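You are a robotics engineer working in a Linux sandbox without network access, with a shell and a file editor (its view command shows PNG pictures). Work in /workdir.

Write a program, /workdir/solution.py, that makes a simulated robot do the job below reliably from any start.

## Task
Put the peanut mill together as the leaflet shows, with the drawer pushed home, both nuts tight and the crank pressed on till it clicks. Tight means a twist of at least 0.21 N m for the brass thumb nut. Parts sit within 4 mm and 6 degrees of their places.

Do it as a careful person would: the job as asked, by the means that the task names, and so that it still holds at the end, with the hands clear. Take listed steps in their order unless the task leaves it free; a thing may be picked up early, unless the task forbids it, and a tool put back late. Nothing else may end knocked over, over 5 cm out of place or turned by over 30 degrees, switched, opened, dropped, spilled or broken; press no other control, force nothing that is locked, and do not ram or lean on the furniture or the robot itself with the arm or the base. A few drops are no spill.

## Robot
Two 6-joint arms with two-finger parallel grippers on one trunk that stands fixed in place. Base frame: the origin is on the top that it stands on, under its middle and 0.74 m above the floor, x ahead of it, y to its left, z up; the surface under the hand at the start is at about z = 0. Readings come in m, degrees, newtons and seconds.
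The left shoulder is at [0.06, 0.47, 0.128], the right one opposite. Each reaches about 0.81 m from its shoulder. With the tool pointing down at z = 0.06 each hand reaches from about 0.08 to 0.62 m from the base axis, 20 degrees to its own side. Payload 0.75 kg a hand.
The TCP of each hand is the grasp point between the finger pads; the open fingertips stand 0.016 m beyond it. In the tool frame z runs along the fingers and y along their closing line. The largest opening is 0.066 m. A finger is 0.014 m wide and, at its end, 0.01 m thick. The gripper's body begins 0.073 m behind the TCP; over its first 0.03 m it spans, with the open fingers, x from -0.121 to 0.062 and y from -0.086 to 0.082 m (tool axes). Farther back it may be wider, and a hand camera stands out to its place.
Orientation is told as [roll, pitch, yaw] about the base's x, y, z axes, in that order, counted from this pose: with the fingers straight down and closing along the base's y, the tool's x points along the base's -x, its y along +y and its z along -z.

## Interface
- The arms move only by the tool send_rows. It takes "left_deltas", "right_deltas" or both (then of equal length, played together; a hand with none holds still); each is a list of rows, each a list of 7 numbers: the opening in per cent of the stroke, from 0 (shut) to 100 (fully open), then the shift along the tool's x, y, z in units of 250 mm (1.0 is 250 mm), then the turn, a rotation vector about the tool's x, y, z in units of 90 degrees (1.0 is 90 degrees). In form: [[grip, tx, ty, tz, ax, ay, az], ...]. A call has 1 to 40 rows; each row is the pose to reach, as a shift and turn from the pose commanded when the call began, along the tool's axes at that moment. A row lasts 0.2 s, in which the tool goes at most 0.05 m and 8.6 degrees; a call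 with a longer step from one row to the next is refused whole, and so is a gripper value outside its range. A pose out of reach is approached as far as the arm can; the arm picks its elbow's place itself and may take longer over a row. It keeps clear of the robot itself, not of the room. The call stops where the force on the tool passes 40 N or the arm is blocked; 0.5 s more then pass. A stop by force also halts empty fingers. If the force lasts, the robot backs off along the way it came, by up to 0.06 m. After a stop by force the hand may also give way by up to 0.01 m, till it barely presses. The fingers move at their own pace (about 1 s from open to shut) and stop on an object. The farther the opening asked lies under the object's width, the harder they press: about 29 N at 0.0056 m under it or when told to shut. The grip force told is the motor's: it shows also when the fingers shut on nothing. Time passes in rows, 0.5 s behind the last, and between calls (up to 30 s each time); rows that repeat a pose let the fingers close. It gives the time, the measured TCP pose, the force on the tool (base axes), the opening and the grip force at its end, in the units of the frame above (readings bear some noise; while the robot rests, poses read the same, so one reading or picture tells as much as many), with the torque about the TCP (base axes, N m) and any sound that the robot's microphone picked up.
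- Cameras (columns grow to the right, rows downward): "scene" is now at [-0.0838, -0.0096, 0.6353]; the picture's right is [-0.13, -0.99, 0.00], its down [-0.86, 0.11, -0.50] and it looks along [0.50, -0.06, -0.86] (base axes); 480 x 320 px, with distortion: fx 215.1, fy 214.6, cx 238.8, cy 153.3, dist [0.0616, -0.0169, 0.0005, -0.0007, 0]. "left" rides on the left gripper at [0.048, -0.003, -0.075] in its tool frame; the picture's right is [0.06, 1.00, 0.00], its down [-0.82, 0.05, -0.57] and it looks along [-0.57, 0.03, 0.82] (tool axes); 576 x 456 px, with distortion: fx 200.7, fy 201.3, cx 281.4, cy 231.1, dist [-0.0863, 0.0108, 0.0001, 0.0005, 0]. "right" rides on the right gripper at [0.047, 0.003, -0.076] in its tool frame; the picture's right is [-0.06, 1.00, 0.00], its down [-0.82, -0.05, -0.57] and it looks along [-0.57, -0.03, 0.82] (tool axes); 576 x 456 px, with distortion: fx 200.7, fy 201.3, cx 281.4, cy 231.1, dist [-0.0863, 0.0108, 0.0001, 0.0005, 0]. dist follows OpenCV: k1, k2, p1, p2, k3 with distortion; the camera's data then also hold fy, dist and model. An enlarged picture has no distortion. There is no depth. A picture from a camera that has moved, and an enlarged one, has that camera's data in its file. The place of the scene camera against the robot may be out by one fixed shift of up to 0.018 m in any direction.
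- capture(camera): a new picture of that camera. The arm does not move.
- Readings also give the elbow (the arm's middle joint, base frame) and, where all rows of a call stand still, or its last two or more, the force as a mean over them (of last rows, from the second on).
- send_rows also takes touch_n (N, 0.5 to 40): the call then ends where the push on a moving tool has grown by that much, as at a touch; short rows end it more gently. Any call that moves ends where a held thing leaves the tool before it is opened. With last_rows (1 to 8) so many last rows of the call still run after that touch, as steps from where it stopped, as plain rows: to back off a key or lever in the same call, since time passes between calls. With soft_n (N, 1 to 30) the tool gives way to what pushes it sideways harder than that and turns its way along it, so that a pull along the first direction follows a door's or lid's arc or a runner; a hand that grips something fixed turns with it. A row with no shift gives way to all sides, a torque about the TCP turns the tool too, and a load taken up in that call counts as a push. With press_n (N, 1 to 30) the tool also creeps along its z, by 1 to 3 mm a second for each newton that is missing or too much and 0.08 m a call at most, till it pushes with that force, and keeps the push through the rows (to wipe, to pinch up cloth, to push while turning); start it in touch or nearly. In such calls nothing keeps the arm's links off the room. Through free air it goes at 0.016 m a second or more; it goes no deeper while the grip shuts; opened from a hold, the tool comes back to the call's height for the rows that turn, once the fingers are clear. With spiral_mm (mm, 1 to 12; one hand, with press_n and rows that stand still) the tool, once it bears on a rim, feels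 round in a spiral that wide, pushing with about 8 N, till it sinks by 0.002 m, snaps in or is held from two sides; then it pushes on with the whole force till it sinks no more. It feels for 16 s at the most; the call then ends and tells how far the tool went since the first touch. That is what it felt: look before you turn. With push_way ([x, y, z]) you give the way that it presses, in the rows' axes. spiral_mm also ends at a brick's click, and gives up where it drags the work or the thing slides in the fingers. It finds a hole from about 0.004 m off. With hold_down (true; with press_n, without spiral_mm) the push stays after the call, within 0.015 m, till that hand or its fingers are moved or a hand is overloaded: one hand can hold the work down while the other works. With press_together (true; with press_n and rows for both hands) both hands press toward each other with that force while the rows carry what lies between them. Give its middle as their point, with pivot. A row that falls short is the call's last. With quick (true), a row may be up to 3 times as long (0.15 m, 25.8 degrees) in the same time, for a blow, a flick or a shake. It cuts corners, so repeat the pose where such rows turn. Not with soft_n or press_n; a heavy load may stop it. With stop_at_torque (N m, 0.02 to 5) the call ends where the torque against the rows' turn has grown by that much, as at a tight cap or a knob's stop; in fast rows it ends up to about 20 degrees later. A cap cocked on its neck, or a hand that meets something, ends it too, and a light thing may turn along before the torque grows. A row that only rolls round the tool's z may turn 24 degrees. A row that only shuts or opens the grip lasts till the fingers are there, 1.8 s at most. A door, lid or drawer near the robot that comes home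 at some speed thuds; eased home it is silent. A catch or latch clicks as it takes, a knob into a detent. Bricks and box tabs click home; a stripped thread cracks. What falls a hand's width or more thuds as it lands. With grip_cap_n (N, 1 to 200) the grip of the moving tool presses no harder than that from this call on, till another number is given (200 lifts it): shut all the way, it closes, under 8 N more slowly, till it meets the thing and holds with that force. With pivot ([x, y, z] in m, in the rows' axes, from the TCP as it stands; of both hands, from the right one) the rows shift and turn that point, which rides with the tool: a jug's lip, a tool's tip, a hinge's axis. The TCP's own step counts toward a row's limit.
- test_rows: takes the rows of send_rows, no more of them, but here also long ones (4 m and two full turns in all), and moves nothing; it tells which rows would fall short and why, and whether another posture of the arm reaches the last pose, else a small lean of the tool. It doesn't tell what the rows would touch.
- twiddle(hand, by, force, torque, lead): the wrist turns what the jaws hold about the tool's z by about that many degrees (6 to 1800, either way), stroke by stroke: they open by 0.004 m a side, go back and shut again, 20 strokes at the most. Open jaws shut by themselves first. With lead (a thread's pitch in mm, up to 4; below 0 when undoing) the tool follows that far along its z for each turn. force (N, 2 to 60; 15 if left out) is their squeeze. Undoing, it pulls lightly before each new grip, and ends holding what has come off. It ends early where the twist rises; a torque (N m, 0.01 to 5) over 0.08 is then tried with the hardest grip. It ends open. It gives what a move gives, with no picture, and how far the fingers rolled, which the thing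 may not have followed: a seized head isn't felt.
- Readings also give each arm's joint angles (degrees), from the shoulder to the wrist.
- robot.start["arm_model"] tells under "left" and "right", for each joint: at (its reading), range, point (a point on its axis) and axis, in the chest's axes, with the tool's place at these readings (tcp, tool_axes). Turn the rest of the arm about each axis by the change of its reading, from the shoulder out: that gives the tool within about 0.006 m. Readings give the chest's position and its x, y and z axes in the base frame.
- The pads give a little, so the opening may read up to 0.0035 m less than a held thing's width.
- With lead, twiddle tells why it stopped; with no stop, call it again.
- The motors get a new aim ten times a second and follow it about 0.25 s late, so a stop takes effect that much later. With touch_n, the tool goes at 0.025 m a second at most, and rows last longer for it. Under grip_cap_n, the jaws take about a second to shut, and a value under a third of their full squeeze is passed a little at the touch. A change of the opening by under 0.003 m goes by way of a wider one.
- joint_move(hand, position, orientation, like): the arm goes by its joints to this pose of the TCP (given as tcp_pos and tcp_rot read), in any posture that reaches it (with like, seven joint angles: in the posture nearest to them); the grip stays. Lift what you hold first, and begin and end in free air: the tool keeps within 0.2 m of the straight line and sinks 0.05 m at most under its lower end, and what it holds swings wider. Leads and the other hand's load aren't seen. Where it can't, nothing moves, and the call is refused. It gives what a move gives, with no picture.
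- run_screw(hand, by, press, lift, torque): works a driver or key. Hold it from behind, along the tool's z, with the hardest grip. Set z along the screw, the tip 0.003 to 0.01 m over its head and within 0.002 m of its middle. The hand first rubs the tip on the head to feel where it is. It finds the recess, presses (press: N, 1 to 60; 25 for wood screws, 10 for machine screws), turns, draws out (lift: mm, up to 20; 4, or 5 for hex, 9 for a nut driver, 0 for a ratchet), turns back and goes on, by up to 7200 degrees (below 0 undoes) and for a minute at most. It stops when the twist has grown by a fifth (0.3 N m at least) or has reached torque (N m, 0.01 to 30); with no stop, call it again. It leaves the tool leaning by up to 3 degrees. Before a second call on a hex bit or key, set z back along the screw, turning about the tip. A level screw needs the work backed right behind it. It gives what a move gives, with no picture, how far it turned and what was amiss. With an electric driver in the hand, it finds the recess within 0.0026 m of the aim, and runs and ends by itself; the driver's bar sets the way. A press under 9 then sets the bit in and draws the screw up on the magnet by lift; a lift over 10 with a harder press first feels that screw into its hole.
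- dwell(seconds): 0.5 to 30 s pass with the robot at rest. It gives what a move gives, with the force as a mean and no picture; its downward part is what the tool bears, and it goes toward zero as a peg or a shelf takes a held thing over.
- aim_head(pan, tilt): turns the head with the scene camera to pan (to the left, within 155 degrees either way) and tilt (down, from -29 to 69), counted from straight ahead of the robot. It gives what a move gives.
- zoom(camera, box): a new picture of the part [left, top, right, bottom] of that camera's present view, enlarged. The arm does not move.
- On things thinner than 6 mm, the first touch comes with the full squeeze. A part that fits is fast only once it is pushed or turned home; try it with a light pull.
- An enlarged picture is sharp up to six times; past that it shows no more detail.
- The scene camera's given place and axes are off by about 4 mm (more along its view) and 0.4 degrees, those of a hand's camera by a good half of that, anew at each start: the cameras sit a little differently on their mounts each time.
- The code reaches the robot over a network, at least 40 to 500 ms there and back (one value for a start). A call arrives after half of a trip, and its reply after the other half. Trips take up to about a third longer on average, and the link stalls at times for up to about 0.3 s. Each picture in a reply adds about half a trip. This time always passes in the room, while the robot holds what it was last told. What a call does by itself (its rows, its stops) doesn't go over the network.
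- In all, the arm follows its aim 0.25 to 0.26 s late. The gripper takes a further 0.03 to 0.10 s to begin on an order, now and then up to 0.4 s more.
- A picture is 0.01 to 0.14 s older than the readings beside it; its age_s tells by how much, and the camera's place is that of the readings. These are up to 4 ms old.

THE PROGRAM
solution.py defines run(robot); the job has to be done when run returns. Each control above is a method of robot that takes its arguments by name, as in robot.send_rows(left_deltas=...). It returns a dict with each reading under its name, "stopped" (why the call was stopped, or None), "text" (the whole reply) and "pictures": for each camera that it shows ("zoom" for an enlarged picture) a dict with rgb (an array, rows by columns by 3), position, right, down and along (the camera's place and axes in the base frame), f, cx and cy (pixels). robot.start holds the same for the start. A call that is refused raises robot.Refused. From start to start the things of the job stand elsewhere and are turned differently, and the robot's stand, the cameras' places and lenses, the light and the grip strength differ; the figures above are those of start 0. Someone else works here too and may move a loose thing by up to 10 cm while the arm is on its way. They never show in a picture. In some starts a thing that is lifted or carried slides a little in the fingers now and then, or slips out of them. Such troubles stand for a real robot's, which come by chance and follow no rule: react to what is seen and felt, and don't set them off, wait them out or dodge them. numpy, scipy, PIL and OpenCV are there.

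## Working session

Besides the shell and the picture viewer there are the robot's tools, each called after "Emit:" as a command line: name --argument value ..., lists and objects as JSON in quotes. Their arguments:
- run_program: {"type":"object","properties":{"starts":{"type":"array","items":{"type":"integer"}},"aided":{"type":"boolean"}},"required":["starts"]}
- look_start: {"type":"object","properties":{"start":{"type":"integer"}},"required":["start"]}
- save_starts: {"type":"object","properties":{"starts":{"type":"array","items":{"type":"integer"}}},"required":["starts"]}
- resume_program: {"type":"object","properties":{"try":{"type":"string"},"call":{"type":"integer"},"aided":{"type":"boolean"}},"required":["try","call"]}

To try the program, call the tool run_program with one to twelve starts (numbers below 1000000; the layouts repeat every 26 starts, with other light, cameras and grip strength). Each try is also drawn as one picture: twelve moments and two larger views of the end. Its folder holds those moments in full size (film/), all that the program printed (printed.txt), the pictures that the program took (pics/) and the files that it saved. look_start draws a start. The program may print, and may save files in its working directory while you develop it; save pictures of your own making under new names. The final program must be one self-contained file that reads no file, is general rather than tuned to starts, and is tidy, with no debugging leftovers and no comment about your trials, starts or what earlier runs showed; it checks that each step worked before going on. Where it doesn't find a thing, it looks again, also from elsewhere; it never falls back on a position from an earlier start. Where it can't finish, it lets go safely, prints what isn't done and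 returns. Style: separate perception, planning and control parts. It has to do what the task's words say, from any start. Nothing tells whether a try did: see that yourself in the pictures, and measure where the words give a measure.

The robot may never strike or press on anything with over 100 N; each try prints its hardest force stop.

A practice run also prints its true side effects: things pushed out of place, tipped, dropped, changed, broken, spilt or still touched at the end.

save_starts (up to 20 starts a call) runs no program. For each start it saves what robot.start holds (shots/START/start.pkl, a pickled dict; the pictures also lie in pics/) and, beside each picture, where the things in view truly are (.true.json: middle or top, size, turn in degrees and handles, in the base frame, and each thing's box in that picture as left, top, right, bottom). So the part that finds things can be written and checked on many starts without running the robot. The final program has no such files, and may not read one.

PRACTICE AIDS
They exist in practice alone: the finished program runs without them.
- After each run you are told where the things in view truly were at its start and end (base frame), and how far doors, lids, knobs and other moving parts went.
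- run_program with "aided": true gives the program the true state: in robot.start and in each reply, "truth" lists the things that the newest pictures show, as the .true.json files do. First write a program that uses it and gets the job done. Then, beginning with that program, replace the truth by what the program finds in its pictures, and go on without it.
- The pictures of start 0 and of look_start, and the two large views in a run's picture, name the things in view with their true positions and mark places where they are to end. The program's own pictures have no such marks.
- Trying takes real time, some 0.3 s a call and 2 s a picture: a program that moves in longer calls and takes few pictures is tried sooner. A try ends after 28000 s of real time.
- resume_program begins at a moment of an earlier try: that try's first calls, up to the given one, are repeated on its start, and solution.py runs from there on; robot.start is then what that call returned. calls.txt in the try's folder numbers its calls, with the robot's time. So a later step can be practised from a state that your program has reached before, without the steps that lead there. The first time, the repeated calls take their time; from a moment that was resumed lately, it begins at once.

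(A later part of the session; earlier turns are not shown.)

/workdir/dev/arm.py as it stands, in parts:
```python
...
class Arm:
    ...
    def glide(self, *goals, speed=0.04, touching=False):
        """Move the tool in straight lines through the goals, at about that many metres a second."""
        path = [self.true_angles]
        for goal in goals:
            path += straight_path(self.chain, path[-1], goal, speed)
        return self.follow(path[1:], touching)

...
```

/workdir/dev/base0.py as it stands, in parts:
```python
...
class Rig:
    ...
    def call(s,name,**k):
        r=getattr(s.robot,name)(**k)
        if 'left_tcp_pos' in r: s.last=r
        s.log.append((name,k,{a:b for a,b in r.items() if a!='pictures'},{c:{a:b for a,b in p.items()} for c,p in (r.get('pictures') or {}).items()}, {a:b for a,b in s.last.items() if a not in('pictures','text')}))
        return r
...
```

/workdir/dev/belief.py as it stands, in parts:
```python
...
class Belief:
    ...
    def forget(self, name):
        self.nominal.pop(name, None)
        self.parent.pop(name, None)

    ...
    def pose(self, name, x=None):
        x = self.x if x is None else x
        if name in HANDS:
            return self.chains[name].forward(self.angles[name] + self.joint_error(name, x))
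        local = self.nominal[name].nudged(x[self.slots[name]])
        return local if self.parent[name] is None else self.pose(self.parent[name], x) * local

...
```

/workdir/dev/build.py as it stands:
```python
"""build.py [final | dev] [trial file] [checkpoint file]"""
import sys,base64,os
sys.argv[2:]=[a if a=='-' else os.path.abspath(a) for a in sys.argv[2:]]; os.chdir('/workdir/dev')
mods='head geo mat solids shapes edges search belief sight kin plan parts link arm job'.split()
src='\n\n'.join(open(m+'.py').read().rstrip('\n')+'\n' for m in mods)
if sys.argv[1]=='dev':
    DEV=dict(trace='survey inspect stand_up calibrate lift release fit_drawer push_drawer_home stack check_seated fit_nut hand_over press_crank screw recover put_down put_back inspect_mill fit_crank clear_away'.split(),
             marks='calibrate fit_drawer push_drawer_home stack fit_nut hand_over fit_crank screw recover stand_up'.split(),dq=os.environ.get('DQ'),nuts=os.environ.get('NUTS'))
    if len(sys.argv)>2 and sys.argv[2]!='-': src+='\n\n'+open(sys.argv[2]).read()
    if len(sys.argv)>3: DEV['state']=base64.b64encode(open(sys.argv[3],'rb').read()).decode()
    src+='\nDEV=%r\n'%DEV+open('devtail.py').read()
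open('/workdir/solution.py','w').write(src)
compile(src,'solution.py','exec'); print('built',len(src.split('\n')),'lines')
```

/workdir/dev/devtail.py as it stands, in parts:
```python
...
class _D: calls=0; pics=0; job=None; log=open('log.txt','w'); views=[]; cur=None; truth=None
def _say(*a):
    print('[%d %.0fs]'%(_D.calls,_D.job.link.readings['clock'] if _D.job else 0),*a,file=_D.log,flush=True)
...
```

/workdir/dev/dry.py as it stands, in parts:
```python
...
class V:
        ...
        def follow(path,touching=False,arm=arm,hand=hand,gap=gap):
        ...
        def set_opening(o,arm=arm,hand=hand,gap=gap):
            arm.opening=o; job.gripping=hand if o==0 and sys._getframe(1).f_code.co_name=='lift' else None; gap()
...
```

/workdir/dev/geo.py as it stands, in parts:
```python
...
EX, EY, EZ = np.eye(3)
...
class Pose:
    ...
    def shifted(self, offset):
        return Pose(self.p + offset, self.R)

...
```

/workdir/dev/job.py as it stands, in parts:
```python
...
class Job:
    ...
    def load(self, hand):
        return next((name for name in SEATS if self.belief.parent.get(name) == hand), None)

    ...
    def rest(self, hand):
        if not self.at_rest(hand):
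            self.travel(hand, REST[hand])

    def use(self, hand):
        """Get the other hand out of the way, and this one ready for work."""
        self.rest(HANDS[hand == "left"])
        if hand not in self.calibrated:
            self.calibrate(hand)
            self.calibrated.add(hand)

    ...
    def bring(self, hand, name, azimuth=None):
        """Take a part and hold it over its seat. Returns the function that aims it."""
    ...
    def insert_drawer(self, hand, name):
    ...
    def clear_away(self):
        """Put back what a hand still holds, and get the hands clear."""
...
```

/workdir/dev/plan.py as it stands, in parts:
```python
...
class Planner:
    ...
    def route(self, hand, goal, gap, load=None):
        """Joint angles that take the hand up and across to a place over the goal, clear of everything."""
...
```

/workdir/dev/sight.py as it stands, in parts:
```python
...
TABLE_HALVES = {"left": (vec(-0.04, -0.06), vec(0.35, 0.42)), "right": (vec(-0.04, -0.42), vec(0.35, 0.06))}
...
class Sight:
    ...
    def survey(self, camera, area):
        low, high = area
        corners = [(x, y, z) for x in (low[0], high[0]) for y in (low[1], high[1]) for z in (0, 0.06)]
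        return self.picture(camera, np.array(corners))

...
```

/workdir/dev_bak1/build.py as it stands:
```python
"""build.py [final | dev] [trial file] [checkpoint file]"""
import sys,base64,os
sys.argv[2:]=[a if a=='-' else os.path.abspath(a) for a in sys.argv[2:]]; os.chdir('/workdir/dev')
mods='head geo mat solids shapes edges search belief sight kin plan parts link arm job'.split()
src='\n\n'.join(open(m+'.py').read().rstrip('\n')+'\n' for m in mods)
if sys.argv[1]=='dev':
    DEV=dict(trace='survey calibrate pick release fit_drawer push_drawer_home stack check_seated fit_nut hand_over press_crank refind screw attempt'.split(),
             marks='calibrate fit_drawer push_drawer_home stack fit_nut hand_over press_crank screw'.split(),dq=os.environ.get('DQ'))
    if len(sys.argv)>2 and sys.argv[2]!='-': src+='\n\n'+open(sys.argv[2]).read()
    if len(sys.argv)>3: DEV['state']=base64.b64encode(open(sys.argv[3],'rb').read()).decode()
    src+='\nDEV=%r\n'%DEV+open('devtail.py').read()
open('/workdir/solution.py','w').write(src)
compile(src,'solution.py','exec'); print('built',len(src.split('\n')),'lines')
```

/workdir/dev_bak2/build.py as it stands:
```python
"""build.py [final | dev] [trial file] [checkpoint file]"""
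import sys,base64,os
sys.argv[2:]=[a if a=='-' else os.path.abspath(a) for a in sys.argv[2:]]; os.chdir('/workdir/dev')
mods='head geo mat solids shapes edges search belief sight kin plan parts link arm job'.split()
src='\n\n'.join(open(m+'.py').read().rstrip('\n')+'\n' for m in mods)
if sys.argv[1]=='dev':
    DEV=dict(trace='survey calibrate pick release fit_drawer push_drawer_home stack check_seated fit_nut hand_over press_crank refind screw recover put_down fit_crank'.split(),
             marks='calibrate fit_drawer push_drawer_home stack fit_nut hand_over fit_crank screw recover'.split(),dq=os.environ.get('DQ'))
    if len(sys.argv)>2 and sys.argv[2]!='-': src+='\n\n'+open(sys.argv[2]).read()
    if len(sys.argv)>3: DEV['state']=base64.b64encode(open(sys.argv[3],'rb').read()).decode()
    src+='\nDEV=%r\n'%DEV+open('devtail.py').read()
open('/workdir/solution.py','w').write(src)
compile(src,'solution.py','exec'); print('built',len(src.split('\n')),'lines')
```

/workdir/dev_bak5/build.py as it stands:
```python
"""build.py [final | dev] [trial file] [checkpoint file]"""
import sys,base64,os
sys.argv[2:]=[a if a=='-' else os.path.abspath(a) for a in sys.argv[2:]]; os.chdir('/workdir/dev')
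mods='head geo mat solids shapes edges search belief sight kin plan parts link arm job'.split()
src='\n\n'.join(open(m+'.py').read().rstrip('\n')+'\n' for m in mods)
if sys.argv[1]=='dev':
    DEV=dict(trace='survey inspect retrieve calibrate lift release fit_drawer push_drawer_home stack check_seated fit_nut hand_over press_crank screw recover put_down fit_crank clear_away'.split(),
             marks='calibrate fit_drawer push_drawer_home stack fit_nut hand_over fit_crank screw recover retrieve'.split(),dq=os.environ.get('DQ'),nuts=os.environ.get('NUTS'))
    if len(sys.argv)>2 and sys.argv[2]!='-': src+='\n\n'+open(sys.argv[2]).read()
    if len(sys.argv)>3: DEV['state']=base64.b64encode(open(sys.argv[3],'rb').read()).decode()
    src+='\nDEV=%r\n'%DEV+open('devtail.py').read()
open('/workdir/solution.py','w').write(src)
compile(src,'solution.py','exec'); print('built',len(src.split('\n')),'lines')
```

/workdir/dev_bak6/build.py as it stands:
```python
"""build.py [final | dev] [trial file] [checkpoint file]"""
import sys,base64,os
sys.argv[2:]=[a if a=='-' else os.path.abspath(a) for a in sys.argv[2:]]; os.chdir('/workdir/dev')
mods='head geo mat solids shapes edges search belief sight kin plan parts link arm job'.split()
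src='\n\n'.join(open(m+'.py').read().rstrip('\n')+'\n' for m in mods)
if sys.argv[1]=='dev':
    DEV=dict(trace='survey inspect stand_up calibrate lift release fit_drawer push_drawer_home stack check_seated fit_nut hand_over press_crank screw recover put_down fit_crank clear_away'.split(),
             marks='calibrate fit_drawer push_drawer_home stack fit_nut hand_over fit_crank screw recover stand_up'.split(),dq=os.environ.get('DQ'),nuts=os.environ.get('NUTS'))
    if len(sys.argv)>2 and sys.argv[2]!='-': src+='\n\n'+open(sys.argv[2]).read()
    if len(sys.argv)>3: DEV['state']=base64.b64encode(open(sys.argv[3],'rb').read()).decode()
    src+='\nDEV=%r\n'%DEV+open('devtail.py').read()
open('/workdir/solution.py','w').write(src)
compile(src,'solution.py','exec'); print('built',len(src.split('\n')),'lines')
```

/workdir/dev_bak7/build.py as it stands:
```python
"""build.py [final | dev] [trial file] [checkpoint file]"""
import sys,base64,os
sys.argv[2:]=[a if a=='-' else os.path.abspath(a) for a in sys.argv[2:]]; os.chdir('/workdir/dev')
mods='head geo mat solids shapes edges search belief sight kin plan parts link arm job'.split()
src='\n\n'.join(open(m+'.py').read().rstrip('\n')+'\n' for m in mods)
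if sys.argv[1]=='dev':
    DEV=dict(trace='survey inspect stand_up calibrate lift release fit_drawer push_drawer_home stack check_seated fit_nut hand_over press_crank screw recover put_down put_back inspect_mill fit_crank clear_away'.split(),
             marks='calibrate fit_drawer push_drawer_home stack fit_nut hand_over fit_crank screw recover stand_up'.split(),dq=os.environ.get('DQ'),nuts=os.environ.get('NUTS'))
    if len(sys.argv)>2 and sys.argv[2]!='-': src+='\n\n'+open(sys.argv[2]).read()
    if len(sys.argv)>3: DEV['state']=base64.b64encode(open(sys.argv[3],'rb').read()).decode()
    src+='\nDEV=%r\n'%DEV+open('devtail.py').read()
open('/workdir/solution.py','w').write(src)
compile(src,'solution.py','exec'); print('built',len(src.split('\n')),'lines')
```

Emit:
run_program --starts '[0,1,2,3,4,5,6,7,8,9]' --aided true

```text
start 0: the program crashed; ended at 32 s after 3 calls; force stops 0; side effects: none; picture: runs/041_start0/film.png
truly, at the start (base frame, m): peanut mill body middle [0.223, 0.069, 0.063], turned -90.0 degrees; mill drawer middle [0.256, 0.291, 0.027], turned -88.0 degrees; grinding ring middle [0.053, -0.169, 0.015], turned -88.0 degrees; grinding spindle middle [0.157, -0.315, 0.063], turned -88.0 degrees; mill hopper middle [0.253, -0.221, 0.032], turned -88.0 degrees; hopper cover middle [0.152, -0.195, 0.017], turned -88.0 degrees; brass thumb nut middle [0.138, 0.319, 0.013], turned -88.0 degrees; brass thumb nut middle [0.14, 0.255, 0.013], turned -88.0 degrees; mill crank middle [0.065, -0.286, 0.031], turned -88.0 degrees; finished pastry roll middle [0.465, 0.44, 0.014], turned -87.0 degrees; small brown tray middle [0.495, 0.44, 0.011], turned -90.0 degrees; finished pastry roll middle [0.523, 0.44, 0.014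], turned -94.0 degrees; peanut mill leaflet middle [0.507, -0.04, 0.133], turned -92.0 degrees; mill parts tray middle [0.153, -0.235, 0.017], turned -88.0 degrees; drawer tray middle [0.224, 0.289, 0.007], turned -88.0 degrees; large pastry sheet middle [0.444, -0.42, 0.016]
truly, at the end (base frame, m): peanut mill body middle [0.223, 0.069, 0.063], turned -90.0 degrees; mill drawer middle [0.256, 0.291, 0.027], turned -88.0 degrees; grinding ring middle [0.053, -0.169, 0.015], turned -88.0 degrees; grinding spindle middle [0.157, -0.315, 0.063], turned -88.0 degrees; mill hopper middle [0.253, -0.221, 0.032], turned -88.0 degrees; hopper cover middle [0.152, -0.195, 0.017], turned -88.0 degrees; brass thumb nut middle [0.138, 0.319, 0.013], turned -88.0 degrees; brass thumb nut middle [0.14, 0.255, 0.013], turned -88.0 degrees; mill crank middle [0.065, -0.286, 0.031], turned -88.0 degrees; finished pastry roll middle [0.465, 0.44, 0.014], turned -87.0 degrees; small brown tray middle [0.495, 0.44, 0.011], turned -90.0 degrees; finished pastry roll middle [0.523, 0.44, 0.014], turned -94.0 degrees; peanut mill leaflet middle [0.507, -0.04, 0.133], turned -92.0 degrees; mill parts tray middle [0.153, -0.235, 0.017], turned -88.0 degrees; drawer tray middle [0.224, 0.289, 0.007], turned -88.0 degrees; large pastry sheet middle [0.444, -0.42, 0.016]
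 _
    _D.views.append((_D.calls,v.camera,_pk.dumps(_state(_D.job))))
                                       ~~~~~~~~~^^^^^^^^^^^^^^^^
AttributeError: Can't get local object 'trial.<locals>.dropping'

Traceback (most recent call last):
  File "solution.py", line 2309, in run
    if _D.job: checkpoint('end')
               ~~~~~~~~~~^^^^^^^
  File "solution.py", line 2273, in checkpoint
    open('ck%d.bin'%_D.calls,'wb').write(_zl.compress(_pk.dumps((st,_state(_D.job))))); _say('=== checkpoint',_D.calls,label,'offsets',*[np.degrees(_D.job.belief.joint_error(h)).round(1) for h in HANDS])
                                                      ~~~~~~~~~^^^^^^^^^^^^^^^^^^^^^
AttributeError: Can't get local object 'trial.<locals>.dropping'

start 1: the program crashed; ended at 30 s after 3 calls; force stops 0; side effects: none; picture: runs/041_start1/film.png
truly, at the start (base frame, m): peanut mill body middle [0.236, 0.06, 0.063], turned -77.0 degrees; mill drawer middle [0.214, 0.291, 0.027], turned -85.0 degrees; grinding ring middle [0.067, -0.158, 0.015], turned -98.0 degrees; grinding spindle middle [0.144, -0.32, 0.063], turned -98.0 degrees; mill hopper middle [0.255, -0.244, 0.032], turned -98.0 degrees; hopper cover middle [0.16, -0.201, 0.017], turned -98.0 degrees; brass thumb nut middle [0.095, 0.313, 0.013], turned -85.0 degrees; brass thumb nut middle [0.1, 0.249, 0.013], turned -85.0 degrees; mill crank middle [0.06, -0.275, 0.031], turned -98.0 degrees; peanut mill leaflet middle [0.453, 0.084, 0.133], turned -90.0 degrees; mill parts tray middle [0.155, -0.241, 0.017], turned -98.0 degrees; large pastry sheet middle [0.444, -0.42, 0.016]; drawer tray middle [0.182, 0.288, 0.007], turned -85.0 degrees; blue pastry board middle [0.48, -0.42, 0.008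], turned -90.0 degrees
truly, at the end (base frame, m): peanut mill body middle [0.236, 0.06, 0.063], turned -77.0 degrees; mill drawer middle [0.214, 0.291, 0.027], turned -85.0 degrees; grinding ring middle [0.067, -0.158, 0.015], turned -98.0 degrees; grinding spindle middle [0.144, -0.32, 0.063], turned -98.0 degrees; mill hopper middle [0.255, -0.244, 0.032], turned -98.0 degrees; hopper cover middle [0.16, -0.201, 0.017], turned -98.0 degrees; brass thumb nut middle [0.095, 0.313, 0.013], turned -85.0 degrees; brass thumb nut middle [0.1, 0.249, 0.013], turned -85.0 degrees; mill crank middle [0.06, -0.275, 0.031], turned -98.0 degrees; peanut mill leaflet middle [0.453, 0.084, 0.133], turned -90.0 degrees; mill parts tray middle [0.155, -0.241, 0.017], turned -98.0 degrees; large pastry sheet middle [0.444, -0.42, 0.016]; drawer tray middle [0.182, 0.288, 0.007], turned -85.0 degrees; blue pastry board middle [0.48, -0.42, 0.008], turned -90.0 degrees
 _
    _D.views.append((_D.calls,v.camera,_pk.dumps(_state(_D.job))))
                                       ~~~~~~~~~^^^^^^^^^^^^^^^^
AttributeError: Can't get local object 'trial.<locals>.dropping'

Traceback (most recent call last):
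  File "solution.py", line 2309, in run
    if _D.job: checkpoint('end')
               ~~~~~~~~~~^^^^^^^
  File "solution.py", line 2273, in checkpoint
    open('ck%d.bin'%_D.calls,'wb').write(_zl.compress(_pk.dumps((st,_state(_D.job))))); _say('=== checkpoint',_D.calls,label,'offsets',*[np.degrees(_D.job.belief.joint_error(h)).round(1) for h in HANDS])
                                                      ~~~~~~~~~^^^^^^^^^^^^^^^^^^^^^
AttributeError: Can't get local object 'trial.<locals>.dropping'

start 2: the program crashed; ended at 32 s after 3 calls; force stops 0; side effects: none; picture: runs/041_start2/film.png
truly, at the start (base frame, m): peanut mill body middle [0.244, 0.037, 0.063], turned -99.0 degrees; mill drawer middle [0.15, 0.311, 0.027], turned -86.0 degrees; grinding ring middle [0.052, -0.17, 0.015], turned -90.0 degrees; grinding spindle middle [0.15, -0.32, 0.063], turned -90.0 degrees; mill hopper middle [0.25, -0.23, 0.032], turned -90.0 degrees; hopper cover middle [0.15, -0.2, 0.017], turned -90.0 degrees; brass thumb nut middle [0.031, 0.335, 0.013], turned -86.0 degrees; brass thumb nut middle [0.036, 0.271, 0.013], turned -86.0 degrees; mill crank middle [0.06, -0.287, 0.031], turned -90.0 degrees; finished pastry roll middle [0.465, 0.44, 0.014], turned -87.0 degrees; small brown tray middle [0.495, 0.44, 0.011], turned -90.0 degrees; finished pastry roll middle [0.523, 0.44, 0.014], turned -94.0 degrees; large pastry sheet middle [0.444, -0.42, 0.016]; blue pastry board middle [0.48, -0.42, 0.008], turned -90.0 degrees; mill parts tray middle [0.15, -0.24, 0.017], turned -90.0 degrees; drawer tray middle [0.118, 0.308, 0.007], turned -86.0 degrees
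truly, at the end (base frame, m): peanut mill body middle [0.244, 0.037, 0.063], turned -99.0 degrees; mill drawer middle [0.15, 0.311, 0.027], turned -86.0 degrees; grinding ring middle [0.052, -0.17, 0.015], turned -90.0 degrees; grinding spindle middle [0.15, -0.32, 0.063], turned -90.0 degrees; mill hopper middle [0.25, -0.23, 0.032], turned -90.0 degrees; hopper cover middle [0.15, -0.2, 0.017], turned -90.0 degrees; brass thumb nut middle [0.031, 0.335, 0.013], turned -86.0 degrees; brass thumb nut middle [0.036, 0.271, 0.013], turned -86.0 degrees; mill crank middle [0.06, -0.287, 0.031], turned -90.0 degrees; finished pastry roll middle [0.465, 0.44, 0.014], turned -87.0 degrees; small brown tray middle [0.495, 0.44, 0.011], turned -90.0 degrees; finished pastry roll middle [0.523, 0.44, 0.014], turned -94.0 degrees; large pastry sheet middle [0.444, -0.42, 0.016]; blue pastry board middle [0.48, -0.42, 0.008], turned -90.0 degrees; mill parts tray middle [0.15, -0.24, 0.017], turned -90.0 degrees; drawer tray middle [0.118, 0.308, 0.007], turned -86.0 degrees
 _
    _D.views.append((_D.calls,v.camera,_pk.dumps(_state(_D.job))))
                                       ~~~~~~~~~^^^^^^^^^^^^^^^^
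AttributeError: Can't get local object 'trial.<locals>.dropping'

Traceback (most recent call last):
  File "solution.py", line 2309, in run
    if _D.job: checkpoint('end')
               ~~~~~~~~~~^^^^^^^
  File "solution.py", line 2273, in checkpoint
    open('ck%d.bin'%_D.calls,'wb').write(_zl.compress(_pk.dumps((st,_state(_D.job))))); _say('=== checkpoint',_D.calls,label,'offsets',*[np.degrees(_D.job.belief.joint_error(h)).round(1) for h in HANDS])
                                                      ~~~~~~~~~^^^^^^^^^^^^^^^^^^^^^
AttributeError: Can't get local object 'trial.<locals>.dropping'

start 3: the program crashed; ended at 30 s after 3 calls; force stops 0; side effects: none; picture: runs/041_start3/film.png
truly, at the start (base frame, m): peanut mill body middle [0.226, 0.03, 0.063], turned -95.0 degrees; mill drawer middle [0.129, 0.293, 0.027], turned -90.0 degrees; grinding ring middle [0.052, -0.17, 0.015], turned -90.0 degrees; grinding spindle middle [0.15, -0.32, 0.063], turned -90.0 degrees; mill hopper middle [0.25, -0.23, 0.032], turned -90.0 degrees; hopper cover middle [0.15, -0.2, 0.017], turned -90.0 degrees; brass thumb nut middle [0.012, 0.324, 0.013], turned -90.0 degrees; brass thumb nut middle [0.012, 0.26, 0.013], turned -90.0 degrees; mill crank middle [0.06, -0.287, 0.031], turned -90.0 degrees; finished pastry roll middle [0.464, 0.44, 0.014], turned -87.0 degrees; small brown tray middle [0.495, 0.44, 0.011], turned -90.0 degrees; finished pastry roll middle [0.522, 0.44, 0.014], turned -94.0 degrees; mill parts tray middle [0.15, -0.24, 0.017], turned -90.0 degrees; large pastry sheet middle [0.444, -0.42, 0.016]; blue pastry board middle [0.48, -0.42, 0.008], turned -90.0 degrees; peanut mill leaflet middle [0.506, 0.03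, 0.133], turned -85.0 degrees
truly, at the end (base frame, m): peanut mill body middle [0.226, 0.03, 0.063], turned -95.0 degrees; mill drawer middle [0.129, 0.293, 0.027], turned -90.0 degrees; grinding ring middle [0.052, -0.17, 0.015], turned -90.0 degrees; grinding spindle middle [0.15, -0.32, 0.063], turned -90.0 degrees; mill hopper middle [0.25, -0.23, 0.032], turned -90.0 degrees; hopper cover middle [0.15, -0.2, 0.017], turned -90.0 degrees; brass thumb nut middle [0.012, 0.324, 0.013], turned -90.0 degrees; brass thumb nut middle [0.012, 0.26, 0.013], turned -90.0 degrees; mill crank middle [0.06, -0.287, 0.031], turned -90.0 degrees; finished pastry roll middle [0.464, 0.44, 0.014], turned -87.0 degrees; small brown tray middle [0.495, 0.44, 0.011], turned -90.0 degrees; finished pastry roll middle [0.522, 0.44, 0.014], turned -94.0 degrees; mill parts tray middle [0.15, -0.24, 0.017], turned -90.0 degrees; large pastry sheet middle [0.444, -0.42, 0.016]; blue pastry board middle [0.48, -0.42, 0.008], turned -90.0 degrees; peanut mill leaflet middle [0.506, 0.03, 0.133], turned -85.0 degrees
 _
    _D.views.append((_D.calls,v.camera,_pk.dumps(_state(_D.job))))
                                       ~~~~~~~~~^^^^^^^^^^^^^^^^
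AttributeError: Can't get local object 'trial.<locals>.dropping'

Traceback (most recent call last):
  File "solution.py", line 2309, in run
    if _D.job: checkpoint('end')
               ~~~~~~~~~~^^^^^^^
  File "solution.py", line 2273, in checkpoint
    open('ck%d.bin'%_D.calls,'wb').write(_zl.compress(_pk.dumps((st,_state(_D.job))))); _say('=== checkpoint',_D.calls,label,'offsets',*[np.degrees(_D.job.belief.joint_error(h)).round(1) for h in HANDS])
                                                      ~~~~~~~~~^^^^^^^^^^^^^^^^^^^^^
AttributeError: Can't get local object 'trial.<locals>.dropping'

start 4: the program crashed; ended at 30 s after 3 calls; force stops 0; side effects: none; picture: runs/041_start4/film.png
truly, at the start (base frame, m): peanut mill body middle [0.223, 0.073, 0.063], turned -93.0 degrees; mill drawer middle [0.244, 0.319, 0.027], turned -84.0 degrees; grinding ring middle [0.06, -0.163, 0.015], turned -87.0 degrees; grinding spindle middle [0.165, -0.309, 0.063], turned -87.0 degrees; mill hopper middle [0.261, -0.214, 0.032], turned -87.0 degrees; hopper cover middle [0.159, -0.189, 0.017], turned -87.0 degrees; brass thumb nut middle [0.124, 0.338, 0.013], turned -84.0 degrees; brass thumb nut middle [0.131, 0.275, 0.013], turned -84.0 degrees; mill crank middle [0.073, -0.28, 0.031], turned -87.0 degrees; peanut mill leaflet middle [0.508, 0.047, 0.133], turned -94.0 degrees; mill parts tray middle [0.161, -0.229, 0.017], turned -87.0 degrees; large pastry sheet middle [0.444, -0.42, 0.016]; blue pastry board middle [0.48, -0.42, 0.008], turned -90.0 degrees; drawer tray middle [0.212, 0.316, 0.007], turned -84.0 degrees
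truly, at the end (base frame, m): peanut mill body middle [0.223, 0.073, 0.063], turned -93.0 degrees; mill drawer middle [0.244, 0.319, 0.027], turned -84.0 degrees; grinding ring middle [0.06, -0.163, 0.015], turned -87.0 degrees; grinding spindle middle [0.165, -0.309, 0.063], turned -87.0 degrees; mill hopper middle [0.261, -0.214, 0.032], turned -87.0 degrees; hopper cover middle [0.159, -0.189, 0.017], turned -87.0 degrees; brass thumb nut middle [0.124, 0.338, 0.013], turned -84.0 degrees; brass thumb nut middle [0.131, 0.275, 0.013], turned -84.0 degrees; mill crank middle [0.073, -0.28, 0.031], turned -87.0 degrees; peanut mill leaflet middle [0.508, 0.047, 0.133], turned -94.0 degrees; mill parts tray middle [0.161, -0.229, 0.017], turned -87.0 degrees; large pastry sheet middle [0.444, -0.42, 0.016]; blue pastry board middle [0.48, -0.42, 0.008], turned -90.0 degrees; drawer tray middle [0.212, 0.316, 0.007], turned -84.0 degrees
 _
    _D.views.append((_D.calls,v.camera,_pk.dumps(_state(_D.job))))
                                       ~~~~~~~~~^^^^^^^^^^^^^^^^
AttributeError: Can't get local object 'trial.<locals>.dropping'

Traceback (most recent call last):
  File "solution.py", line 2309, in run
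    if _D.job: checkpoint('end')
               ~~~~~~~~~~^^^^^^^
  File "solution.py", line 2273, in checkpoint
    open('ck%d.bin'%_D.calls,'wb').write(_zl.compress(_pk.dumps((st,_state(_D.job))))); _say('=== checkpoint',_D.calls,label,'offsets',*[np.degrees(_D.job.belief.joint_error(h)).round(1) for h in HANDS])
                                                      ~~~~~~~~~^^^^^^^^^^^^^^^^^^^^^
AttributeError: Can't get local object 'trial.<locals>.dropping'

start 5: the program crashed; ended at 31 s after 3 calls; force stops 0; side effects: none; picture: runs/041_start5/film.png
truly, at the start (base frame, m): peanut mill body middle [0.207, 0.044, 0.063], turned -82.0 degrees; mill drawer middle [0.173, 0.281, 0.027], turned -87.0 degrees; grinding ring middle [0.067, -0.161, 0.015], turned -91.0 degrees; grinding spindle middle [0.161, -0.313, 0.063], turned -91.0 degrees; mill hopper middle [0.263, -0.225, 0.032], turned -91.0 degrees; hopper cover middle [0.164, -0.193, 0.017], turned -91.0 degrees; brass thumb nut middle [0.054, 0.306, 0.013], turned -87.0 degrees; brass thumb nut middle [0.058, 0.242, 0.013], turned -87.0 degrees; mill crank middle [0.072, -0.278, 0.031], turned -91.0 degrees; peanut mill leaflet middle [0.494, 0.076, 0.133], turned -85.0 degrees; mill parts tray middle [0.163, -0.233, 0.017], turned -91.0 degrees; large pastry sheet middle [0.444, -0.42, 0.016]; blue pastry board middle [0.48, -0.42, 0.008], turned -90.0 degrees; drawer tray middle [0.141, 0.279, 0.007], turned -87.0 degrees
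truly, at the end (base frame, m): peanut mill body middle [0.207, 0.044, 0.063], turned -82.0 degrees; mill drawer middle [0.173, 0.281, 0.027], turned -87.0 degrees; grinding ring middle [0.067, -0.161, 0.015], turned -91.0 degrees; grinding spindle middle [0.161, -0.313, 0.063], turned -91.0 degrees; mill hopper middle [0.263, -0.225, 0.032], turned -91.0 degrees; hopper cover middle [0.164, -0.193, 0.017], turned -91.0 degrees; brass thumb nut middle [0.054, 0.306, 0.013], turned -87.0 degrees; brass thumb nut middle [0.058, 0.242, 0.013], turned -87.0 degrees; mill crank middle [0.072, -0.278, 0.031], turned -91.0 degrees; peanut mill leaflet middle [0.494, 0.076, 0.133], turned -85.0 degrees; mill parts tray middle [0.163, -0.233, 0.017], turned -91.0 degrees; large pastry sheet middle [0.444, -0.42, 0.016]; blue pastry board middle [0.48, -0.42, 0.008], turned -90.0 degrees; drawer tray middle [0.141, 0.279, 0.007], turned -87.0 degrees
 _
    _D.views.append((_D.calls,v.camera,_pk.dumps(_state(_D.job))))
                                       ~~~~~~~~~^^^^^^^^^^^^^^^^
AttributeError: Can't get local object 'trial.<locals>.dropping'

Traceback (most recent call last):
  File "solution.py", line 2309, in run
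    if _D.job: checkpoint('end')
               ~~~~~~~~~~^^^^^^^
  File "solution.py", line 2273, in checkpoint
    open('ck%d.bin'%_D.calls,'wb').write(_zl.compress(_pk.dumps((st,_state(_D.job))))); _say('=== checkpoint',_D.calls,label,'offsets',*[np.degrees(_D.job.belief.joint_error(h)).round(1) for h in HANDS])
                                                      ~~~~~~~~~^^^^^^^^^^^^^^^^^^^^^
AttributeError: Can't get local object 'trial.<locals>.dropping'

start 6: the program crashed; ended at 31 s after 3 calls; force stops 0; side effects: none; picture: runs/041_start6/film.png
truly, at the start (base frame, m): peanut mill body middle [0.234, 0.06, 0.063], turned -99.0 degrees; mill drawer middle [0.262, 0.312, 0.027], turned -86.0 degrees; grinding ring middle [0.036, -0.164, 0.015], turned -88.0 degrees; grinding spindle middle [0.14, -0.31, 0.063], turned -88.0 degrees; mill hopper middle [0.237, -0.216, 0.032], turned -88.0 degrees; hopper cover middle [0.136, -0.19, 0.017], turned -88.0 degrees; brass thumb nut middle [0.143, 0.335, 0.013], turned -86.0 degrees; brass thumb nut middle [0.148, 0.272, 0.013], turned -86.0 degrees; mill crank middle [0.049, -0.28, 0.031], turned -88.0 degrees; peanut mill leaflet middle [0.523, 0.06, 0.133], turned -92.0 degrees; mill parts tray middle [0.137, -0.23, 0.017], turned -88.0 degrees; drawer tray middle [0.23, 0.31, 0.007], turned -86.0 degrees; large pastry sheet middle [0.444, -0.42, 0.016]; blue pastry board middle [0.48, -0.42, 0.008], turned -90.0 degrees
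truly, at the end (base frame, m): peanut mill body middle [0.234, 0.06, 0.063], turned -99.0 degrees; mill drawer middle [0.262, 0.312, 0.027], turned -86.0 degrees; grinding ring middle [0.036, -0.164, 0.015], turned -88.0 degrees; grinding spindle middle [0.14, -0.31, 0.063], turned -88.0 degrees; mill hopper middle [0.237, -0.216, 0.032], turned -88.0 degrees; hopper cover middle [0.136, -0.19, 0.017], turned -88.0 degrees; brass thumb nut middle [0.143, 0.335, 0.013], turned -86.0 degrees; brass thumb nut middle [0.148, 0.272, 0.013], turned -86.0 degrees; mill crank middle [0.049, -0.28, 0.031], turned -88.0 degrees; peanut mill leaflet middle [0.523, 0.06, 0.133], turned -92.0 degrees; mill parts tray middle [0.137, -0.23, 0.017], turned -88.0 degrees; drawer tray middle [0.23, 0.31, 0.007], turned -86.0 degrees; large pastry sheet middle [0.444, -0.42, 0.016]; blue pastry board middle [0.48, -0.42, 0.008], turned -90.0 degrees
 _
    _D.views.append((_D.calls,v.camera,_pk.dumps(_state(_D.job))))
                                       ~~~~~~~~~^^^^^^^^^^^^^^^^
AttributeError: Can't get local object 'trial.<locals>.dropping'

Traceback (most recent call last):
  File "solution.py", line 2309, in run
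    if _D.job: checkpoint('end')
               ~~~~~~~~~~^^^^^^^
  File "solution.py", line 2273, in checkpoint
    open('ck%d.bin'%_D.calls,'wb').write(_zl.compress(_pk.dumps((st,_state(_D.job))))); _say('=== checkpoint',_D.calls,label,'offsets',*[np.degrees(_D.job.belief.joint_error(h)).round(1) for h in HANDS])
                                                      ~~~~~~~~~^^^^^^^^^^^^^^^^^^^^^
AttributeError: Can't get local object 'trial.<locals>.dropping'

start 7: the program crashed; ended at 32 s after 3 calls; force stops 0; side effects: none; picture: runs/041_start7/film.png
truly, at the start (base frame, m): peanut mill body middle [0.238, 0.037, 0.063], turned -100.0 degrees; mill drawer middle [0.261, 0.286, 0.027], turned -95.0 degrees; grinding ring middle [0.052, -0.17, 0.015], turned -90.0 degrees; grinding spindle middle [0.15, -0.32, 0.063], turned -90.0 degrees; mill hopper middle [0.25, -0.23, 0.032], turned -90.0 degrees; hopper cover middle [0.15, -0.2, 0.017], turned -90.0 degrees; brass thumb nut middle [0.148, 0.329, 0.013], turned -95.0 degrees; brass thumb nut middle [0.142, 0.265, 0.013], turned -95.0 degrees; mill crank middle [0.06, -0.287, 0.031], turned -90.0 degrees; peanut mill leaflet middle [0.514, -0.015, 0.133], turned -94.0 degrees; large pastry sheet middle [0.444, -0.42, 0.016]; mill parts tray middle [0.15, -0.24, 0.017], turned -90.0 degrees; blue pastry board middle [0.48, -0.42, 0.008], turned -90.0 degrees; drawer tray middle [0.229, 0.289, 0.007], turned -95.0 degrees
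truly, at the end (base frame, m): peanut mill body middle [0.238, 0.037, 0.063], turned -100.0 degrees; mill drawer middle [0.261, 0.286, 0.027], turned -95.0 degrees; grinding ring middle [0.052, -0.17, 0.015], turned -90.0 degrees; grinding spindle middle [0.15, -0.32, 0.063], turned -90.0 degrees; mill hopper middle [0.25, -0.23, 0.032], turned -90.0 degrees; hopper cover middle [0.15, -0.2, 0.017], turned -90.0 degrees; brass thumb nut middle [0.148, 0.329, 0.013], turned -95.0 degrees; brass thumb nut middle [0.142, 0.265, 0.013], turned -95.0 degrees; mill crank middle [0.06, -0.287, 0.031], turned -90.0 degrees; peanut mill leaflet middle [0.514, -0.015, 0.133], turned -94.0 degrees; large pastry sheet middle [0.444, -0.42, 0.016]; mill parts tray middle [0.15, -0.24, 0.017], turned -90.0 degrees; blue pastry board middle [0.48, -0.42, 0.008], turned -90.0 degrees; drawer tray middle [0.229, 0.289, 0.007], turned -95.0 degrees
 _
    _D.views.append((_D.calls,v.camera,_pk.dumps(_state(_D.job))))
                                       ~~~~~~~~~^^^^^^^^^^^^^^^^
AttributeError: Can't get local object 'trial.<locals>.dropping'

Traceback (most recent call last):
  File "solution.py", line 2309, in run
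    if _D.job: checkpoint('end')
               ~~~~~~~~~~^^^^^^^
  File "solution.py", line 2273, in checkpoint
    open('ck%d.bin'%_D.calls,'wb').write(_zl.compress(_pk.dumps((st,_state(_D.job))))); _say('=== checkpoint',_D.calls,label,'offsets',*[np.degrees(_D.job.belief.joint_error(h)).round(1) for h in HANDS])
                                                      ~~~~~~~~~^^^^^^^^^^^^^^^^^^^^^
AttributeError: Can't get local object 'trial.<locals>.dropping'

start 8: the program crashed; ended at 31 s after 3 calls; force stops 0; side effects: none; picture: runs/041_start8/film.png
truly, at the start (base frame, m): peanut mill body middle [0.241, 0.064, 0.063], turned -96.0 degrees; mill drawer middle [0.128, 0.303, 0.027], turned -88.0 degrees; grinding ring middle [0.07, -0.163, 0.015], turned -85.0 degrees; grinding spindle middle [0.18, -0.304, 0.063], turned -85.0 degrees; mill hopper middle [0.272, -0.206, 0.032], turned -85.0 degrees; hopper cover middle [0.17, -0.184, 0.017], turned -85.0 degrees; brass thumb nut middle [0.01, 0.33, 0.013], turned -88.0 degrees; brass thumb nut middle [0.012, 0.266, 0.013], turned -88.0 degrees; mill crank middle [0.087, -0.279, 0.031], turned -85.0 degrees; peanut mill leaflet middle [0.513, 0.001, 0.133], turned -92.0 degrees; mill parts tray middle [0.173, -0.224, 0.017], turned -85.0 degrees; large pastry sheet middle [0.444, -0.42, 0.016]; blue pastry board middle [0.48, -0.42, 0.008], turned -90.0 degrees; drawer tray middle [0.096, 0.302, 0.007], turned -88.0 degrees
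truly, at the end (base frame, m): peanut mill body middle [0.241, 0.064, 0.063], turned -96.0 degrees; mill drawer middle [0.128, 0.303, 0.027], turned -88.0 degrees; grinding ring middle [0.07, -0.163, 0.015], turned -85.0 degrees; grinding spindle middle [0.18, -0.304, 0.063], turned -85.0 degrees; mill hopper middle [0.272, -0.206, 0.032], turned -85.0 degrees; hopper cover middle [0.17, -0.184, 0.017], turned -85.0 degrees; brass thumb nut middle [0.01, 0.33, 0.013], turned -88.0 degrees; brass thumb nut middle [0.012, 0.266, 0.013], turned -88.0 degrees; mill crank middle [0.087, -0.279, 0.031], turned -85.0 degrees; peanut mill leaflet middle [0.513, 0.001, 0.133], turned -92.0 degrees; mill parts tray middle [0.173, -0.224, 0.017], turned -85.0 degrees; large pastry sheet middle [0.444, -0.42, 0.016]; blue pastry board middle [0.48, -0.42, 0.008], turned -90.0 degrees; drawer tray middle [0.096, 0.302, 0.007], turned -88.0 degrees
 _
    _D.views.append((_D.calls,v.camera,_pk.dumps(_state(_D.job))))
                                       ~~~~~~~~~^^^^^^^^^^^^^^^^
AttributeError: Can't get local object 'trial.<locals>.dropping'

Traceback (most recent call last):
  File "solution.py", line 2309, in run
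    if _D.job: checkpoint('end')
               ~~~~~~~~~~^^^^^^^
  File "solution.py", line 2273, in checkpoint
    open('ck%d.bin'%_D.calls,'wb').write(_zl.compress(_pk.dumps((st,_state(_D.job))))); _say('=== checkpoint',_D.calls,label,'offsets',*[np.degrees(_D.job.belief.joint_error(h)).round(1) for h in HANDS])
                                                      ~~~~~~~~~^^^^^^^^^^^^^^^^^^^^^
AttributeError: Can't get local object 'trial.<locals>.dropping'

start 9: the program crashed; ended at 30 s after 3 calls; force stops 0; side effects: none; picture: runs/041_start9/film.png
truly, at the start (base frame, m): peanut mill body middle [0.234, 0.051, 0.063], turned -103.0 degrees; mill drawer middle [0.228, 0.317, 0.027], turned -81.0 degrees; grinding ring middle [0.052, -0.17, 0.015], turned -90.0 degrees; grinding spindle middle [0.15, -0.32, 0.063], turned -90.0 degrees; mill hopper middle [0.25, -0.23, 0.032], turned -90.0 degrees; hopper cover middle [0.15, -0.2, 0.017], turned -90.0 degrees; brass thumb nut middle [0.107, 0.33, 0.013], turned -81.0 degrees; brass thumb nut middle [0.118, 0.267, 0.013], turned -81.0 degrees; mill crank middle [0.06, -0.287, 0.031], turned -90.0 degrees; peanut mill leaflet middle [0.506, 0.074, 0.133], turned -91.0 degrees; mill parts tray middle [0.15, -0.24, 0.017], turned -90.0 degrees; large pastry sheet middle [0.444, -0.42, 0.016]; blue pastry board middle [0.48, -0.42, 0.008], turned -90.0 degrees; drawer tray middle [0.197, 0.312, 0.007], turned -81.0 degrees
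truly, at the end (base frame, m): peanut mill body middle [0.234, 0.051, 0.063], turned -103.0 degrees; mill drawer middle [0.228, 0.317, 0.027], turned -81.0 degrees; grinding ring middle [0.052, -0.17, 0.015], turned -90.0 degrees; grinding spindle middle [0.15, -0.32, 0.063], turned -90.0 degrees; mill hopper middle [0.25, -0.23, 0.032], turned -90.0 degrees; hopper cover middle [0.15, -0.2, 0.017], turned -90.0 degrees; brass thumb nut middle [0.107, 0.33, 0.013], turned -81.0 degrees; brass thumb nut middle [0.118, 0.267, 0.013], turned -81.0 degrees; mill crank middle [0.06, -0.287, 0.031], turned -90.0 degrees; peanut mill leaflet middle [0.506, 0.074, 0.133], turned -91.0 degrees; mill parts tray middle [0.15, -0.24, 0.017], turned -90.0 degrees; large pastry sheet middle [0.444, -0.42, 0.016]; blue pastry board middle [0.48, -0.42, 0.008], turned -90.0 degrees; drawer tray middle [0.197, 0.312, 0.007], turned -81.0 degrees
 _
    _D.views.append((_D.calls,v.camera,_pk.dumps(_state(_D.job))))
                                       ~~~~~~~~~^^^^^^^^^^^^^^^^
AttributeError: Can't get local object 'trial.<locals>.dropping'

Traceback (most recent call last):
  File "solution.py", line 2309, in run
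    if _D.job: checkpoint('end')
               ~~~~~~~~~~^^^^^^^
  File "solution.py", line 2273, in checkpoint
    open('ck%d.bin'%_D.calls,'wb').write(_zl.compress(_pk.dumps((st,_state(_D.job))))); _say('=== checkpoint',_D.calls,label,'offsets',*[np.degrees(_D.job.belief.joint_error(h)).round(1) for h in HANDS])
                                                      ~~~~~~~~~^^^^^^^^^^^^^^^^^^^^^
AttributeError: Can't get local object 'trial.<locals>.dropping'
```

```bash
cd /workdir/dev; cat > trial_drop.py <<'EOF'
class Dropped(Exception): pass
def trial(robot):
    job=Job(robot); job.survey('drawer'); r=np.random.default_rng(int(abs(job.belief.pose('body').p[0])*1e7))
    def tr(name):
        job.link.call('capture',camera='scene'); return [((np.array(t['centre'])*1000).round().tolist(),t['tilt']) for t in _D.truth if (name.split()[-1] in t['name'].split()[-1])]
    travel=Job.travel; on=[True]
    def dropping(job,hand,goal):
        name=job.load(hand)
        if name is None or not on[0]: return travel(job,hand,goal)
        arm=job.arms[hand]; path=job.planner.route(hand,goal,arm.gap,name); k=max(1,int(len(path)*r.uniform(.15,.75)))
        arm.follow(path[:k]); at=job.belief.pose(name).p; job.belief.forget(name); arm.set_opening(job.grasp.opening)
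        arm.glide(arm.pose.shifted(.05*EZ),speed=.1); job.rest(hand)
        _say('DROP',name,'from',(at*1000).round(),tr(name)); raise Dropped()
    Job.travel=dropping
    for name in ('hopper','cover','crank','ring','spindle','drawer'):
        hand='left' if name=='drawer' else 'right'
        try:
            job.use(hand)
            if name=='drawer': job.insert_drawer(hand,name)
            else: job.bring(hand,name)
        except Dropped: job.sight.survey('scene',TABLE_HALVES[hand])
        except Trouble as e:
            _say('DROP trouble',name,e); on[0]=False; job.clear_away(); on[0]=True
EOF
cd ..; python3 dev/build.py dev dev/trial_drop.py; rm -rf runs/041_*
```

```text
built 2310 lines
```

Emit:
run_program --starts '[0]' --aided true

```text
start 0: the program ran to its end; ended at 251 s after 92 calls; force stops 0; side effects: ml ring was dropped, not set down; ml drawer was dropped, not set down; ml lid was dropped, not set down; picture: runs/042_start0/film.png
truly, at the start (base frame, m): peanut mill body middle [0.223, 0.069, 0.063], turned -90.0 degrees; mill drawer middle [0.256, 0.291, 0.027], turned -88.0 degrees; grinding ring middle [0.053, -0.169, 0.015], turned -88.0 degrees; grinding spindle middle [0.157, -0.315, 0.063], turned -88.0 degrees; mill hopper middle [0.253, -0.221, 0.032], turned -88.0 degrees; hopper cover middle [0.152, -0.195, 0.017], turned -88.0 degrees; brass thumb nut middle [0.138, 0.319, 0.013], turned -88.0 degrees; brass thumb nut middle [0.14, 0.255, 0.013], turned -88.0 degrees; mill crank middle [0.065, -0.286, 0.031], turned -88.0 degrees; finished pastry roll middle [0.465, 0.44, 0.014], turned -87.0 degrees; small brown tray middle [0.495, 0.44, 0.011], turned -90.0 degrees; finished pastry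 roll middle [0.523, 0.44, 0.014], turned -94.0 degrees; peanut mill leaflet middle [0.507, -0.04, 0.133], turned -92.0 degrees; mill parts tray middle [0.153, -0.235, 0.017], turned -88.0 degrees; drawer tray middle [0.224, 0.289, 0.007], turned -88.0 degrees; large pastry sheet middle [0.444, -0.42, 0.016]
truly, at the end (base frame, m): peanut mill body middle [0.223, 0.069, 0.063], turned -90.0 degrees; mill drawer middle [0.028, 0.161, 0.021], turned -66.0 degrees; grinding ring middle [0.105, -0.082, 0.019], turned -65.0 degrees; grinding spindle middle [0.204, -0.091, 0.119], turned -137.0 degrees; mill hopper middle [0.207, -0.095, 0.083], turned -113.0 degrees; hopper cover middle [0.147, -0.226, 0.017], turned -55.0 degrees; brass thumb nut middle [0.138, 0.319, 0.013], turned -88.0 degrees; brass thumb nut middle [0.14, 0.255, 0.013], turned -88.0 degrees; mill crank middle [0.065, -0.286, 0.031], turned -88.0 degrees; drawer tray middle [0.224, 0.29, 0.007], turned -88.0 degrees; large pastry sheet middle [0.444, -0.42, 0.016]; finished pastry roll middle [0.465, 0.44, 0.014], turned -87.0 degrees; mill parts tray middle [0.153, -0.235, 0.017], turned -88.0 degrees; blue pastry board middle [0.48, -0.42, 0.008], turned -90.0 degrees; small brown tray middle [0.495, 0.44, 0.011], turned -90.0 degrees; finished pastry roll middle [0.523, 0.44, 0.014], turned -94.0 degrees
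```

```bash
cd /workdir; grep -a 'DROP\|!!!' runs/042_start0/log.txt | cut -c1-220
```

```text
[21 86s] DROP hopper from [243. -81. 158.] [([239.0, -95.0, 84.0], 38)]
[31 112s] DROP trouble cover the right arm was stopped: stopped in row 18 (right hand): the held thing left the tool; the commanded pose is now the measured one
[40 128s] DROP cover from [ 255. -351.  204.] [([147.0, -226.0, 17.0], 0)]
[55 164s] DROP ring from [112. -92. 136.] [([105.0, -82.0, 19.0], 18)]
[70 200s] DROP spindle from [216. -64. 129.] [([204.0, -91.0, 119.0], 23)]
[91 250s] DROP drawer from [137. 171. 147.] [([28.0, 161.0, 21.0], 177)]
```

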